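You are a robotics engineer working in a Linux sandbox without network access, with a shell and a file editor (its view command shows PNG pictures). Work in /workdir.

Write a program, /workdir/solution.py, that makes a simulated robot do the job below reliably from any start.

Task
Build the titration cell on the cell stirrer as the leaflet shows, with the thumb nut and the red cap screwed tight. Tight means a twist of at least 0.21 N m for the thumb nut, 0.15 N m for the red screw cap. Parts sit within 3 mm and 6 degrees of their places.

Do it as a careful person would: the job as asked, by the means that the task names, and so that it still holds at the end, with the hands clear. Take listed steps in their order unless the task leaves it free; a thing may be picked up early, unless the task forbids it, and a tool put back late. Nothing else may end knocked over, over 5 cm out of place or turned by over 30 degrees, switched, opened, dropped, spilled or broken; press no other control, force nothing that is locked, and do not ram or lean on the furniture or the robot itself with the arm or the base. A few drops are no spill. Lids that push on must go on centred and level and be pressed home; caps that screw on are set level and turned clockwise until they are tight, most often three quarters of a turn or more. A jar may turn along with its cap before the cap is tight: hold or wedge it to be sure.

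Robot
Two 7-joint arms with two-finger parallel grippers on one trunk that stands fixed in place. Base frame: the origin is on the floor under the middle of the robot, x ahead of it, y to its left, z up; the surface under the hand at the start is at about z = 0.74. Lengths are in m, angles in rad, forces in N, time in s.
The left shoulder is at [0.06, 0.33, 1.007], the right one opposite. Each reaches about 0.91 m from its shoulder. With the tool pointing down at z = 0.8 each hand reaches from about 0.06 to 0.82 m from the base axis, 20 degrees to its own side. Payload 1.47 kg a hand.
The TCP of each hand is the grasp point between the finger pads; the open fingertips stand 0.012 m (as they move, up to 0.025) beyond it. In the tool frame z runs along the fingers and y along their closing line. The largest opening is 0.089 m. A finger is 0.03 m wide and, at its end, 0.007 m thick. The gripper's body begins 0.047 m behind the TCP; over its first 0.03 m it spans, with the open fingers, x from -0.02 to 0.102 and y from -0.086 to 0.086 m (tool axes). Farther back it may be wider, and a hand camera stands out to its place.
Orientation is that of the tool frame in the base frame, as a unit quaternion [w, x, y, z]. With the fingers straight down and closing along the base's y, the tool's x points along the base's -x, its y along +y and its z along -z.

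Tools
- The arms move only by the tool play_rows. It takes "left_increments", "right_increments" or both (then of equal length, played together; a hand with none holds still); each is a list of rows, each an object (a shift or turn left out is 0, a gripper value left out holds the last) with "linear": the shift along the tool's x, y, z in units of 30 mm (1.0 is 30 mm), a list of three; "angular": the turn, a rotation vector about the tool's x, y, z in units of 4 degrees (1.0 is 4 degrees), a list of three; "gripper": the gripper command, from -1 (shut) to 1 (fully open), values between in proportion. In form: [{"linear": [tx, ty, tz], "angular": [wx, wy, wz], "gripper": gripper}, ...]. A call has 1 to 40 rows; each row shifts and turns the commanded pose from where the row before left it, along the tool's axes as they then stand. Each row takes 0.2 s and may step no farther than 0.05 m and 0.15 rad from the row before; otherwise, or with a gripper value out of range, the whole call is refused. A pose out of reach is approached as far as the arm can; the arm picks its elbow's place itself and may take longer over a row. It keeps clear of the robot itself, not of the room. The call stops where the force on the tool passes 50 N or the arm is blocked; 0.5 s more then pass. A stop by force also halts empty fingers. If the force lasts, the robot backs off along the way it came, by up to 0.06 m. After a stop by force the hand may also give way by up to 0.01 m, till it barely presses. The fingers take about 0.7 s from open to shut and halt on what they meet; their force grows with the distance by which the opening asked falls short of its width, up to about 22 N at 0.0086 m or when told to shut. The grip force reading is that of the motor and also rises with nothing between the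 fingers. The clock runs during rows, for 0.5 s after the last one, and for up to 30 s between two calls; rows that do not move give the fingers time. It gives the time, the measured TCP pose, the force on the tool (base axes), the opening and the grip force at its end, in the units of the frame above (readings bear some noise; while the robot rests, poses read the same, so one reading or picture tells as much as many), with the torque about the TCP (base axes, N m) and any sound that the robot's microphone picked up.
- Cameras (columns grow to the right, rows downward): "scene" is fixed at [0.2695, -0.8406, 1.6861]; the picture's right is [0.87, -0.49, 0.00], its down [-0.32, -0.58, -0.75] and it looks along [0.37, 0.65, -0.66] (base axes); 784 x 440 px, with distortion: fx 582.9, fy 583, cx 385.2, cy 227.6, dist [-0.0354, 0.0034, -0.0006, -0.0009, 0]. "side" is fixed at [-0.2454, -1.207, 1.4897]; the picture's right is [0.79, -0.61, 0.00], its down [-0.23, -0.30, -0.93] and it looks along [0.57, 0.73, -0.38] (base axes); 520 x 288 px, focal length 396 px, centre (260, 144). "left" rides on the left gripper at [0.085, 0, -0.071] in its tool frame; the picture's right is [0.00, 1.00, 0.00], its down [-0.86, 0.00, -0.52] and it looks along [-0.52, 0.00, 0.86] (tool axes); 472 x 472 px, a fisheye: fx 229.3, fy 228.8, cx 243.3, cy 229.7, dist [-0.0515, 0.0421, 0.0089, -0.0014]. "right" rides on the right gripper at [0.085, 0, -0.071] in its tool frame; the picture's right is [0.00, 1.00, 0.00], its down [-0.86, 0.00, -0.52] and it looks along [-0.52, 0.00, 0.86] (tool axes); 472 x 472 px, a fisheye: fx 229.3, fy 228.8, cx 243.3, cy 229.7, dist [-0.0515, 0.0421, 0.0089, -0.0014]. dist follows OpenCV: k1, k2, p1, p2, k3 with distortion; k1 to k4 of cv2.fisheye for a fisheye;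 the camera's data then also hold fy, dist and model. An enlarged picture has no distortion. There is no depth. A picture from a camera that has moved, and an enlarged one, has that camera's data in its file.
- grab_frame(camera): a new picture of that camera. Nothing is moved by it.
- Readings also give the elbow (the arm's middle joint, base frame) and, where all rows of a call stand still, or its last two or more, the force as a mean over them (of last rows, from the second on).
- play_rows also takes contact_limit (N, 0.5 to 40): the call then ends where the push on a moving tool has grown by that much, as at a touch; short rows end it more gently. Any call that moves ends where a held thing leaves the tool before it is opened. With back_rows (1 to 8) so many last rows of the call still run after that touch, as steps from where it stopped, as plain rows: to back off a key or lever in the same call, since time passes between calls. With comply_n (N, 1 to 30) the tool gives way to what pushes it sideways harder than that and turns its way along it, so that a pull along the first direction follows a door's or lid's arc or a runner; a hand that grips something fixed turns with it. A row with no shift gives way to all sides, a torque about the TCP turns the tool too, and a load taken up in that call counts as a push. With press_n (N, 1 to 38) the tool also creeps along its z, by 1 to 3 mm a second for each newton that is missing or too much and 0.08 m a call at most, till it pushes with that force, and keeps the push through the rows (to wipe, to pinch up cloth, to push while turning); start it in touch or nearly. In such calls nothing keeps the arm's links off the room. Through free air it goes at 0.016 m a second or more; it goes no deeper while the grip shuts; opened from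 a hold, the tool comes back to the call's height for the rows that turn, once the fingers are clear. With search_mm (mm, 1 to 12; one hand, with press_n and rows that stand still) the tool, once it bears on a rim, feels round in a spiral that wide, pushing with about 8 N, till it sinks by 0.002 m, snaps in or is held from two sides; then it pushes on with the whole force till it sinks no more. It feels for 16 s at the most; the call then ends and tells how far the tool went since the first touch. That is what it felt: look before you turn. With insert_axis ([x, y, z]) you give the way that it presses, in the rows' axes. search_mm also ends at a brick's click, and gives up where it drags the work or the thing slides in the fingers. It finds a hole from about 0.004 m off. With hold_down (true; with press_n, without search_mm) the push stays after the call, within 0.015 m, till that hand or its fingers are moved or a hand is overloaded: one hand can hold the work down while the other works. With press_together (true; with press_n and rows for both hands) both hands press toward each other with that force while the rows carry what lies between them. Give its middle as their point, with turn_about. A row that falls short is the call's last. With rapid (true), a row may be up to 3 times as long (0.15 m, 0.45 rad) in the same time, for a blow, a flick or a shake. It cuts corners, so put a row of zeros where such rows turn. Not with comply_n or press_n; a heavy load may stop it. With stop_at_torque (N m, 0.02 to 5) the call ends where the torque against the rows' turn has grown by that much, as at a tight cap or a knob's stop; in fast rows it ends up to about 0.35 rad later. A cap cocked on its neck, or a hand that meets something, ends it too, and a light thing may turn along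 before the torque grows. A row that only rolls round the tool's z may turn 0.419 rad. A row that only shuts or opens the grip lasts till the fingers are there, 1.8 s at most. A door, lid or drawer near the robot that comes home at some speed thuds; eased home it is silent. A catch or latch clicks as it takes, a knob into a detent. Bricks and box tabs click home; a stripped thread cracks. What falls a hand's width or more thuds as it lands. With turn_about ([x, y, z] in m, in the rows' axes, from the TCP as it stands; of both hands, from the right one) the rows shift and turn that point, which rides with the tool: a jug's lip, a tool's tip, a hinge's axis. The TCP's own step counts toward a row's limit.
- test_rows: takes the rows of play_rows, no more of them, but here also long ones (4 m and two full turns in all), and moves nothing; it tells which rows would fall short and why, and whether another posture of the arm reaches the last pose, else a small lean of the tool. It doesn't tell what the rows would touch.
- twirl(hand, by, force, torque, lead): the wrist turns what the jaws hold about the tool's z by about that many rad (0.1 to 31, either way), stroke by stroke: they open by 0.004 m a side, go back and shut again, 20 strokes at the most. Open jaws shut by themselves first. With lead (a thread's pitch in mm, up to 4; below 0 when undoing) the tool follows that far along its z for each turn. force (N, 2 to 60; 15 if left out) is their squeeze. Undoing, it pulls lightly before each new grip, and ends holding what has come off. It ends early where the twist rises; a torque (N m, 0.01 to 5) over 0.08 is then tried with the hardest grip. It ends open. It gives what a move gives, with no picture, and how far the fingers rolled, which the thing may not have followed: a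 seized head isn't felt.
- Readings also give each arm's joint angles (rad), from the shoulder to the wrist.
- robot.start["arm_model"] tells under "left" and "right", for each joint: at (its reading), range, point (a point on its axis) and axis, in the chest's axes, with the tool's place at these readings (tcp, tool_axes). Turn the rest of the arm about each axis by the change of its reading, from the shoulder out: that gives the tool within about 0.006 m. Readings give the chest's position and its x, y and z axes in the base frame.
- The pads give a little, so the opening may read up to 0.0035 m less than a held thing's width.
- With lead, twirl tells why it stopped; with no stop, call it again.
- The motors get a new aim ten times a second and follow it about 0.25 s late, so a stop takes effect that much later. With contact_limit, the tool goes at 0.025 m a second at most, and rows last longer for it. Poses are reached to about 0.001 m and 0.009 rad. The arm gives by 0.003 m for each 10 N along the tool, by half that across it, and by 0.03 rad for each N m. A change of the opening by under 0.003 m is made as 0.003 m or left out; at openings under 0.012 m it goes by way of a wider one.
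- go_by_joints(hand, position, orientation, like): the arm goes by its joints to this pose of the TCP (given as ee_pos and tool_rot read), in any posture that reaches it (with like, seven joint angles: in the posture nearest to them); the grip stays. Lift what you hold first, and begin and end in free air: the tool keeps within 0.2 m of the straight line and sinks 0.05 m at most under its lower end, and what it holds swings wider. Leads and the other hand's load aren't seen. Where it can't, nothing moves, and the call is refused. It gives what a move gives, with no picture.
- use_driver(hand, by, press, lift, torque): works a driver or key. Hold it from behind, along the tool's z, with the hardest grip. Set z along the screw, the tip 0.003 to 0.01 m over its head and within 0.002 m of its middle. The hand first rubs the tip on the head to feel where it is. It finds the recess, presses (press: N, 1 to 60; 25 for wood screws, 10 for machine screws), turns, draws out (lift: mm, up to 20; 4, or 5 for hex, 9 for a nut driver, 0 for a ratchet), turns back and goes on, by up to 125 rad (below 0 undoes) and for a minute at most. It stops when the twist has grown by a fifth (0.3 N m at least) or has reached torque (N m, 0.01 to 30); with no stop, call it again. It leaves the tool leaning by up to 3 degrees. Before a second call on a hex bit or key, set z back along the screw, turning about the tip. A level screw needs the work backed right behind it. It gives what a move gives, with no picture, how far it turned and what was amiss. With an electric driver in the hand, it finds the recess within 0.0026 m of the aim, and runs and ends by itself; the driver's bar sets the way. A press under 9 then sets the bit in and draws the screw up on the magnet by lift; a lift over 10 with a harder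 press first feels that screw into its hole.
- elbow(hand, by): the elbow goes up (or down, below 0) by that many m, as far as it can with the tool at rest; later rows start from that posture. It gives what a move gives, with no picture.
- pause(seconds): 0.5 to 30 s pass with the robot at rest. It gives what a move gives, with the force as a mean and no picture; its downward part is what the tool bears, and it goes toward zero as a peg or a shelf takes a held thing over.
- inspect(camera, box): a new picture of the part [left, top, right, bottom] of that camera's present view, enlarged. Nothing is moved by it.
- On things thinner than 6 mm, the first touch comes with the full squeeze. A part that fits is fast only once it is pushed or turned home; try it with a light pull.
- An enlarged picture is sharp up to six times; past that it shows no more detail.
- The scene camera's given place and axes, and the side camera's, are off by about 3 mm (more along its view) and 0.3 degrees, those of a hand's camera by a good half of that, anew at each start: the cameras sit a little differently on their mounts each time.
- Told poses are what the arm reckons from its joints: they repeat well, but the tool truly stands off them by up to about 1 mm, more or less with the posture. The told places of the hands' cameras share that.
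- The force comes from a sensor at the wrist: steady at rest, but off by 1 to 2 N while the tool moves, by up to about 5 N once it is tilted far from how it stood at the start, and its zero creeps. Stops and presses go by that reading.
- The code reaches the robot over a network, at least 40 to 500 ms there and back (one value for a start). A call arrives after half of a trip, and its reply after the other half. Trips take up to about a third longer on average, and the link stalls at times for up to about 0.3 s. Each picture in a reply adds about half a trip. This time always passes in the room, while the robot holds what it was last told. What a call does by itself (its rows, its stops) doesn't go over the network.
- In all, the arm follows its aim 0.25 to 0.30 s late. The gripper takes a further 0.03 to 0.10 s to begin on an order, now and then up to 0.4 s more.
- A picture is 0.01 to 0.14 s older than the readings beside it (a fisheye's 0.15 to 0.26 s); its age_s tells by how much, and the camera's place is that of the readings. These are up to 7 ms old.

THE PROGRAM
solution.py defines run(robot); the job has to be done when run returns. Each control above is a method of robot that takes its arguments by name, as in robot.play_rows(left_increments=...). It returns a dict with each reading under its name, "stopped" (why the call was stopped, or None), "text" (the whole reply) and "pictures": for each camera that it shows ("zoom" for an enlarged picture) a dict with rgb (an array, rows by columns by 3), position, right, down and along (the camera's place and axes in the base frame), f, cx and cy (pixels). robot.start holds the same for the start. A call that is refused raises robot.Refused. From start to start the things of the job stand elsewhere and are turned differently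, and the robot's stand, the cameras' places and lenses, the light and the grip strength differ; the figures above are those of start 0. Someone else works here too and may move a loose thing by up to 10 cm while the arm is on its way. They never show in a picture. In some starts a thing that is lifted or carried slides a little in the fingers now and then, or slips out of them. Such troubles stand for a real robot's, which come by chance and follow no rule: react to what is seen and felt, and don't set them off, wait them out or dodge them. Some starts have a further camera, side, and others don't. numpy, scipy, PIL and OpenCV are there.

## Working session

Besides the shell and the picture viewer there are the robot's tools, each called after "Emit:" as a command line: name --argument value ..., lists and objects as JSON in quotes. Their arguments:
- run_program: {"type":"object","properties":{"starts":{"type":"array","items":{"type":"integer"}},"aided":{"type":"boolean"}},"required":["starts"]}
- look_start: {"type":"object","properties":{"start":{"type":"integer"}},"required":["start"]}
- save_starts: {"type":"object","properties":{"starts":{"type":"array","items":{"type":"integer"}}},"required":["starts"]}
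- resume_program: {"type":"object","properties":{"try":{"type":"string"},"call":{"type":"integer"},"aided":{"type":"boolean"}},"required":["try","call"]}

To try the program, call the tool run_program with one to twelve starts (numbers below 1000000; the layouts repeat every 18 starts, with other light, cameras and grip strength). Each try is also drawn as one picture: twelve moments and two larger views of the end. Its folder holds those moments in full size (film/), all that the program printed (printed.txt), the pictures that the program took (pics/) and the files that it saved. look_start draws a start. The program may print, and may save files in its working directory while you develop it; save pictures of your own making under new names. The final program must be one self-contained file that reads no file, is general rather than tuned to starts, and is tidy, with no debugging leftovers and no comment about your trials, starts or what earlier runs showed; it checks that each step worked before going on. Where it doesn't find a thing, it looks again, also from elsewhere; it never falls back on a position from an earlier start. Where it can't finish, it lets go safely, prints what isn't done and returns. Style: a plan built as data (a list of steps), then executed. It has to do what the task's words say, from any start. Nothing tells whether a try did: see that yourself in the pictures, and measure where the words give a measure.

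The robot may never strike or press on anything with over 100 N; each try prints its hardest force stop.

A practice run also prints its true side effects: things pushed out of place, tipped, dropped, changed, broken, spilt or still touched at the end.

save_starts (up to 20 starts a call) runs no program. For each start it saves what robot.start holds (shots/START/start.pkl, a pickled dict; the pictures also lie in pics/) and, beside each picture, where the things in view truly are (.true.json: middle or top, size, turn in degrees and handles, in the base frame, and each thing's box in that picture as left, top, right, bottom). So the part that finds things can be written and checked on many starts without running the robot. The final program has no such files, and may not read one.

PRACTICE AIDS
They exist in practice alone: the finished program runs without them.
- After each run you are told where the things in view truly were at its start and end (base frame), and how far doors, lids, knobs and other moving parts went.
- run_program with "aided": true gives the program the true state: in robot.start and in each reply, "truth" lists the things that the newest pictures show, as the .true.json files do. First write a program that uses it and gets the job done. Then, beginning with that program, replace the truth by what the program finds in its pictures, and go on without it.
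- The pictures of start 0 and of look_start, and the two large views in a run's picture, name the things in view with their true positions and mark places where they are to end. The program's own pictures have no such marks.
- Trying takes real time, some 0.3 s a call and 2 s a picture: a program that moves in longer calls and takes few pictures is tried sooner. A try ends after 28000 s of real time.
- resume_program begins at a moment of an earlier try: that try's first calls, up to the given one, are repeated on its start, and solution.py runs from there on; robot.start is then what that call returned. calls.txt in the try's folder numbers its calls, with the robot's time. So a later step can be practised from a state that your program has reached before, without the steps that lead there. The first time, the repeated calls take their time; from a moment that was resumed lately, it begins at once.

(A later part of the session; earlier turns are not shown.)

```bash
cd /workdir; wc src/*.py; cat mk.sh
```

```text
   66   297  2375 src/a_base.py
  168  1097  8647 src/b_parts.py
  127   847  6847 src/c_vision.py
  237  1506 12333 src/d_hand.py
  275  1983 16345 src/e_room.py
  373  1961 17494 src/f_job.py
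  262  1193 10383 src/g_steps.py
 1508  8884 74424 total
#!/bin/bash
cd /workdir; cat src/[a-z]_*.py > prog.py; if [ "$1" = final ]; then cp prog.py solution.py; else cat prog.py harness.py > solution.py; fi; python -c "import ast;ast.parse(open('solution.py').read())"; wc -l prog.py
```

```bash
cd /workdir && cat src/a_base.py src/b_parts.py
```

```text
"""Builds the titration cell on its stirrer, as the leaflet shows.

Shapes are given in mm in a thing's own frame; all else is in m and rad. A pose is a 4 x 4 matrix in the base frame.
"""
import itertools
from dataclasses import dataclass, replace
from functools import cache, cached_property

import cv2
import numpy as np
from scipy.spatial.transform import Rotation

MM = 1e-3
UP = np.array([0.0, 0.0, 1.0])
TABLE = 0.74
BENCH = np.array([[0.28, -0.46], [0.92, 0.47]])     # the part of the table where the kit may stand
LEFT_WALL, FRONT_WALL = 0.49, 0.99


class Trouble(Exception):
    """Something did not go as it should have."""


# ---------------------------------------------------------------- poses

def pose_of(position=(0.0, 0.0, 0.0), rotvec=(0.0, 0.0, 0.0)):
    """Poses from positions and rotation vectors; either may be an array of them."""
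    position, rotvec = np.broadcast_arrays(np.asarray(position, float), np.asarray(rotvec, float))
    pose = np.tile(np.eye(4), position.shape[:-1] + (1, 1))
    pose[..., :3, :3] = Rotation.from_rotvec(rotvec.reshape(-1, 3).copy()).as_matrix().reshape(rotvec.shape + (3,))
    pose[..., :3, 3] = position
    return pose


def spin(angle):
    """Turns about the z axis."""
    return pose_of(rotvec=np.multiply.outer(angle, UP))


def lift(height):
    """Shifts along the z axis."""
    return pose_of(np.multiply.outer(height, UP))


def attitude(heading, lean):
    """The tool with its camera toward `heading` and its fingers leaning that way from straight down."""
    return spin(heading) @ np.diag([1.0, -1.0, -1.0, 1.0]) @ pose_of(rotvec=np.multiply.outer(lean, [0, 1, 0]))


def carry(pose, points):
    """Points given in the frame of one or more poses, in the outer frame."""
    return points @ np.swapaxes(pose[..., :3, :3], -1, -2).copy() + pose[..., None, :3, 3]


def rotvec_of(pose):
    return Rotation.from_matrix(pose[..., :3, :3]).as_rotvec()


def lattice(low, high, spacing=np.inf):
    """Points that fill the box between two corners; only its corners if no spacing is given."""
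    counts = np.maximum(2, np.ceil(np.abs(np.subtract(high, low)) / spacing) + 1).astype(int)
    axes = [np.unique(np.linspace(a, b, n)) for a, b, n in zip(low, high, counts)]
    return np.stack(np.meshgrid(*axes, indexing="ij"), -1).reshape(-1, len(axes))


inverse, norm = np.linalg.inv, np.linalg.norm


# ---------------------------------------------------------------- the kit

FAR = 0.025     # a gap of this size is as good as any


@dataclass(frozen=True)
class Solid:
    """An upright prism whose outline is a circle or, with `half`, a rounded rectangle."""
    radius: float
    bottom: float
    top: float
    shade: str = ""             # how it stands out in a picture, if it is looked for
    at: tuple = (0, 0)
    half: tuple = (0, 0)
    wall: float = np.inf        # its thickness, if it is a tube
    hole: bool = False

    def outline(self, count):
        """Points round the outline, and the normals there that lead out of the material."""
        angle = (np.arange(count) + 0.5) * 2 * np.pi / count
        ray = np.stack([np.cos(angle), np.sin(angle)], 1)
        if any(self.half):
            ray *= np.add(self.half, self.radius) / np.abs(ray).max(1, keepdims=True)
        core = np.clip(ray, np.negative(self.half), self.half)
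        normal = (ray - core) / norm(ray - core, axis=1, keepdims=True)
        return (self.at + core + self.radius * normal) * MM, -normal if self.hole else normal

    def probes(self, eyes, scale, count):
        """For each eye, points just inside and just outside of the edge that it shows against its background."""
        point, normal = self.outline(count)
        sight = eyes[:, None, :2] - point
        facing = np.clip(4 * (sight * normal).sum(2) / np.hypot(sight[..., 0], sight[..., 1]), -1, 1)
        height = MM * (self.top + self.bottom - facing * (self.top - self.bottom))[..., None] / 2 * UP
        return [np.c_[point + step * normal, np.zeros(count)] + height
                for step in (-min(scale, self.wall * MM / 2), scale)]

    def hull(self, levels=2):
        """Points on its side."""
        return np.concatenate([np.c_[self.outline(20)[0], np.full(20, z * MM)]
                               for z in np.linspace(self.bottom, self.top, levels)])

    def gap(self, points, upward):
        """Distance of points from it, with the room under it filled in; gaps over it count `upward` times."""
        x, y, z = points.T / MM
        beside = np.hypot(np.maximum(np.abs(x - self.at[0]) - self.half[0], 0),
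                          np.maximum(np.abs(y - self.at[1]) - self.half[1], 0)) - self.radius
        beside = np.maximum(beside, -beside - self.wall)
        over = upward * (z - self.top)
        return MM * np.where((beside > 0) & (over > 0), np.hypot(beside, over), np.maximum(beside, over))


@dataclass(frozen=True)
class Grip:
    """The round band by which a part is held: its width, and the heights between which the fingers may lie."""
    width: float
    floor: float
    top: float
    at: tuple = (0, 0)


@dataclass(frozen=True)
class Kind:
    solids: tuple
    grip: Grip = None
    grain: float = 3.0          # the spacing at which a search cannot miss it
    upright: tuple = None       # of a toppled part: the position and rotation vector of its own frame

    @cached_property
    def body(self):
        return [solid for solid in self.solids if not solid.hole]

    @cached_property
    def edges(self):
        return [solid for solid in self.solids if solid.shade]

    @cached_property
    def points(self):
        return np.concatenate([solid.hull(4) for solid in self.body])

    @cached_property
    def corners(self):
        return lattice(self.points.min(0), self.points.max(0))

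    @cached_property
    def rim(self):
        """Points on the upper edges by which it is known."""
        return np.concatenate([solid.hull()[20::2] for solid in self.edges])

    @cached_property
    def height(self):
        return self.points[:, 2].max()

    @cached_property
    def extent(self):
        return norm(self.points[:, :2], axis=1).max()

    @cached_property
    def round(self):
        return not any(any(solid.at + solid.half) for solid in self.solids)

    def gap(self, pose, points, upward=1.0):
        """Distance of points from such a thing, where that is small enough to matter."""
        corners = carry(pose, self.corners)
        (low_x, low_y, _), (high_x, high_y, high_z) = corners.min(0) - FAR, corners.max(0) + FAR
        x, y, z = points.T
        near = np.flatnonzero((x > low_x) & (x < high_x) & (y > low_y) & (y < high_y) & (z < high_z))
        local = carry(inverse(pose).astype(np.float32), points[near])
        gaps = np.full(len(points), FAR, np.float32)
        gaps[near] = np.min([solid.gap(local, upward) for solid in self.body], 0)
        return gaps


def tube(radius, wall, bottom, top, shade):
    return Solid(radius, bottom, top, shade, wall=wall), Solid(radius - wall, bottom, top, shade, wall=wall, hole=True)


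def toppled(kind, slope, *shades):
    """A part on its side, with its top toward x and `slope` degrees up, and with these shades for its solids."""
    band, turn, solids = max(kind.solids, key=lambda solid: solid.radius), np.radians([0, 90 - slope, 0]), []
    for solid, shade in zip(kind.solids, shades):
        at = (solid.bottom + solid.top - band.bottom - band.top) / 2, 0
        half = (solid.top - solid.bottom) / 2 - 1, solid.radius - 1
        solids += [Solid(1, band.radius - 0.4 * solid.radius, band.radius + 0.4 * solid.radius, shade, at, half),
                   Solid(1, 0, band.radius + solid.radius, "", at, half)]
    frame = pose_of(MM * np.array([(band.bottom - band.top) / 2, 0, band.radius]), turn) @ lift(-band.bottom * MM)
    return Kind(tuple(solids), Grip(kind.grip.width, 1.5, band.radius), 4.0, (frame[:3, 3], turn))


POST, NECK, WIDE_PORT, LEFT_PORT, RIGHT_PORT = (0, 68), (0, -26.4), (0, 20.8), (-25.5, -2.2), (25.5, -2.2)
NARROW_SLEEVE = Kind((Solid(6.6, 0, 12), Solid(9.5, 12, 21, "pale")), Grip(19, 13.2, 21))
KINDS = {
    "stirrer": Kind((*tube(29.2, 5.3, 42, 58, "dark"), Solid(3, 42, 42, "pale", (0, 18), (51, 71)),
                     Solid(3, 0, 40, "", (0, 18), (52, 72)), Solid(7, 42, 141, at=POST), Solid(4, 141, 181, at=POST))),
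    "rack": Kind((Solid(2, 0, 34, "wood", half=(80, 44)),), grain=10),
    "leaflet": Kind((Solid(1, 0, 0, "paper", half=(209, 152)), Solid(15, 0, 15, half=(209, 152))), grain=20),
    "glass": Kind((Solid(22.5, 0, 30, wall=3), Solid(38, 40, 100, wall=3), *tube(38.1, 3.3, 100, 100, "rim")),
                  Grip(76, 72, 100)),
    "disc": Kind((Solid(8, 0, 11), Solid(9.6, 1.7, 10.3, "yellow")), Grip(20, 3, 11), grain=4),
    "lid": Kind((Solid(43.2, 1.5, 18.7, "blue"), Solid(11.2, 15, 34.1, "blue", POST), Solid(9, 19, 41, at=NECK),
                 Solid(2, 10, 19, at=(0, 52), half=(12, 10)), Solid(11.2, 17.5, 20.5, "blue", WIDE_PORT, hole=True),
                 *(Solid(7.1, 17.5, 20.5, "blue", port, hole=True) for port in (LEFT_PORT, RIGHT_PORT))),
                Grip(18, 22, 41, NECK), grain=6),
    "thumb nut": Kind((Solid(9, 0, 4), Solid(13.9, 4, 15.5, "dark")), Grip(28, 2.5, 16), grain=4),
    "septum": Kind((Solid(4.5, 0, 7), Solid(8.6, 7.5, 14.8, "grey")), Grip(17, 8.2, 15)),
    "red cap": Kind((Solid(13.4, 0.5, 19, "red"), Solid(12, 19, 22)), Grip(27, 5, 20), grain=4),
    "left sleeve": NARROW_SLEEVE,
    "right sleeve": NARROW_SLEEVE,
    "wide sleeve": Kind((Solid(10.6, 0, 12), Solid(13.5, 12, 21, "pale")), Grip(27, 13.2, 21)),
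    "black electrode": Kind((Solid(4.5, 0, 64), Solid(7.6, 65, 94, "dark"), Solid(5, 96, 103, "yellow")),
                            Grip(15, 74, 95)),
    "gas tube": Kind((Solid(4.5, 0, 64), Solid(7.4, 64.7, 89.3, "purple"), Solid(3.3, 90, 100)),
                     Grip(15, 72, 90)),
    "generator": Kind((Solid(8.5, 0, 45), Solid(8.5, 45, 64), Solid(11.8, 64.6, 90, "green")), Grip(24, 72, 90),
                      grain=4),
    "drying tube": Kind((Solid(5.3, 0, 12), Solid(11, 12, 52), Solid(8.5, 52, 62, "pale")), Grip(22, 30, 52)),
}
KINDS.update({f"toppled {name}": toppled(KINDS[name], *lie) for name, lie in {
    "disc": (0, "", "yellow"), "black electrode": (3, "", "dark", "yellow"), "gas tube": (3, "pale", "purple", ""),
    "generator": (3, "", "pale", "green"), "left sleeve": (16, "pale", "pale"), "right sleeve": (16, "pale", "pale"),
    "wide sleeve": (16, "pale", "pale"), "drying tube": (0, "", "orange", "pale")}.items()})
LOOSE = ("stirrer", "rack", "leaflet", "glass", "disc", "lid", "thumb nut", "red cap", "generator")
RACKED = {"wide sleeve": (-60, -26, 22), "left sleeve": (-20, -26, 22), "right sleeve": (20, -26, 22),
          "septum": (60, -26, 27), "drying tube": (-20, 26, 22), "black electrode": (20, 26, 4),
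          "gas tube": (60, 26, 4)}
RACK_TOP, HALF_TURNS = 34 * MM, spin(np.array([0, np.pi]))
LEAFLET_STANCE = pose_of((0, 0, 0.1325), (np.radians(60), 0, 0))
```

```bash
cd /workdir && cat src/c_vision.py
```

```text
# ---------------------------------------------------------------- seeing

HUES = {"blue": (-0.35, 0.51), "red": (1.0, -0.04), "yellow": (0.15, -0.8), "green": (-0.5, -0.26),
        "purple": (0.3, 0.42), "orange": (0.2, -0.2), "wood": (0.11, -0.26)}    # log red over green, log blue over green


class View:
    """An enlarged picture from a hand's camera. `screens` are point sets whose hulls hide what lies behind them."""

    def __init__(self, picture, camera, screens, white=None):
        self.eye, self.focal = camera[:3, 3], picture["f"]
        lens = np.array([[self.focal, 0, picture["cx"]], [0, self.focal, picture["cy"]], [0, 0, 1]])
        self.lens = lens @ inverse(camera)[:3]
        self.open = np.ones(picture["rgb"].shape[:2], np.float32)
        for points in screens:
            pixels = carry(self.lens, points)
            pixels = pixels[pixels[:, 2] > 0.005]
            if len(pixels):
                hull = cv2.convexHull((pixels[:, :2] / pixels[:, 2:]).astype(np.int32))
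                cv2.fillConvexPoly(self.open, hull, 0)
        log = np.log(cv2.GaussianBlur(picture["rgb"].astype(np.float32), (0, 0), 0.8) + 6)
        self.white = np.median(log[:len(log) * 2 // 3], (0, 1)) if white is None else white
        red, green, blue = np.moveaxis(log - self.white, 2, 0)
        self.tint, self.light = (red - green) + 1j * (blue - green), (red + green + blue) / 3
        self.shades = {}

    def shade(self, name, blur):
        """A picture in which what is `name` stands about 1 over its surroundings."""
        if (name, blur) not in self.shades:
            if name in HUES:
                match = self.tint / complex(*HUES[name])
                image = np.clip(match.real - np.abs(match.imag), 0, 1.3)
            elif name == "rim":
                image = 3 * self.light + 8 * self.tint.real - 28 * self.tint.imag
            elif name == "paper":
                ink = np.clip((cv2.blur(self.light, (7, 7)) - self.light - 0.05) / 0.02, 0, 3)
                cream = -cv2.blur(self.tint.imag, (7, 7)) / 0.1
                image = (ink + np.clip(cream, -0.5, 1)) * (cream < 2)
            else:
                by_light, by_tint = {"dark": (-1.5, -2.0), "pale": (4.0, -3.0), "grey": (0.0, -4.0)}[name]
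                image = by_light * self.light + by_tint * np.abs(self.tint).clip(0.08 * (name == "grey"))
            self.shades[name, blur] = cv2.GaussianBlur(image.astype(np.float32), (0, 0), blur)
        return self.shades[name, blur]

    def sample(self, image, poses, points):
        """An image's values at points (one set for each pose), and whether these are in plain view."""
        u, v, depth = np.moveaxis(carry((self.lens @ poses).astype(np.float32), points.astype(np.float32)), 2, 0)
        u, v = u / np.maximum(depth, 1e-3), v / np.maximum(depth, 1e-3)
        return cv2.remap(image, u, v, cv2.INTER_LINEAR), cv2.remap(self.open, u, v, cv2.INTER_NEAREST)


def likeness(views, edges, poses, scale, count=32):
    """How well the pictures show these edges for each pose, from -1 to 1, judged `scale` to either side of them."""
    total, seen = np.zeros(len(poses)), np.zeros(len(poses))
    for view in views:
        pixels = carry(view.lens, poses[:, :3, 3])
        inside = np.abs(pixels[:, :2] / pixels[:, 2:] - len(view.open) / 2).max(1) < 1.5 * len(view.open)
        chosen = np.flatnonzero(inside & (pixels[:, 2] > 0))
        for some in np.array_split(chosen, len(chosen) // 20000 + 1) if len(chosen) else ():
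            blur = max(0.5, round(0.8 * scale * view.focal / np.median(pixels[chosen, 2])) / 2)
            eye = np.einsum("nji,nj->ni", poses[some, :3, :3], view.eye - poses[some, :3, 3])
            for edge in edges:
                image = view.shade(edge.shade, blur)
                (inner, inner_seen), (outer, outer_seen) = (view.sample(image, poses[some], points)
                                                            for points in edge.probes(eye, scale, count))
                total[some] += (np.tanh(1.5 * (inner - outer)) * inner_seen * outer_seen).sum(1)
                seen[some] += (inner_seen * outer_seen).sum(1)
    return 1.4 * total / (seen + 0.4 * count * len(edges))


def nudged(pose, steps):
    """The pose shifted by steps[:, :3] and turned about its own origin by steps[:, 3:], along the base's axes."""
    poses = pose_of(rotvec=steps[:, 3:]) @ pose
    poses[:, :3, 3] = pose[:3, 3] + steps[:, :3]
    return poses


def ways_on_table(kind):
    return np.eye(6)[:2] if kind.round else np.eye(6)[[0, 1, 5]] / [[1], [1], [kind.extent]]


def refine(views, edges, pose, ways, scales):
    """Climbs from a pose to the one that the pictures show best; gives it with its likeness."""
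    steps = np.array(list(itertools.product((0, -1, 1), repeat=len(ways)))) @ ways
    for scale in scales:
        for stride in (scale / 2, scale / 5, scale / 12):
            for _ in range(6):
                poses = nudged(pose, steps * stride)
                scores = likeness(views, edges, poses, scale)
                pose = poses[scores.argmax()]
                if scores.argmax() == 0:
                    break
    return pose, scores.max()


def search(views, kind, stance, area):
    """The best pose for a thing that stands like `stance` somewhere in an area, with its likeness."""
    grain, edges = kind.grain * MM, kind.edges
    yaws = np.zeros(1) if kind.round else np.arange(-np.pi, np.pi, min(grain / kind.extent * 1.5, 0.2))
    centred = [solid for solid in edges if not any(solid.at + solid.half)]
    places = lattice(*area, grain)
    poses = np.repeat((spin(np.zeros(1) if centred else yaws[yaws < 0]) @ stance)[:, None], len(places), 1)
    poses[..., :2, 3] = places
    scores = np.array([likeness(views, centred or edges, turned, grain, 16 if centred else 32) for turned in poses])
    scores, found = scores.max(0), []
    for _ in range(6):
        if np.isfinite(scores.max()):
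            place = places[scores.argmax()]
            scores[norm(places - place, axis=1) < 3 * grain] = -np.inf
            turned = spin(yaws) @ stance
            turned[:, :2, 3] = place
            best = turned[likeness(views, edges, turned, grain).argmax()]
            found.append(refine(views, edges, best, ways_on_table(kind), (grain, grain / 2)))
    return max(found, key=lambda pair: pair[1])


def stances(name):
    """The names of a part in the ways it may come to rest."""
    return [stance for stance in (name, f"toppled {name}") if stance in KINDS]


def search_fallen(views, name, floor, area):
    """The best likeness for a part that has fallen onto a floor somewhere in an area, with its stance and pose."""
    finds = {stance: search(views, KINDS[stance], lift(floor), area) for stance in stances(name)}
    return max((score, stance, pose) for stance, (pose, score) in finds.items())
```

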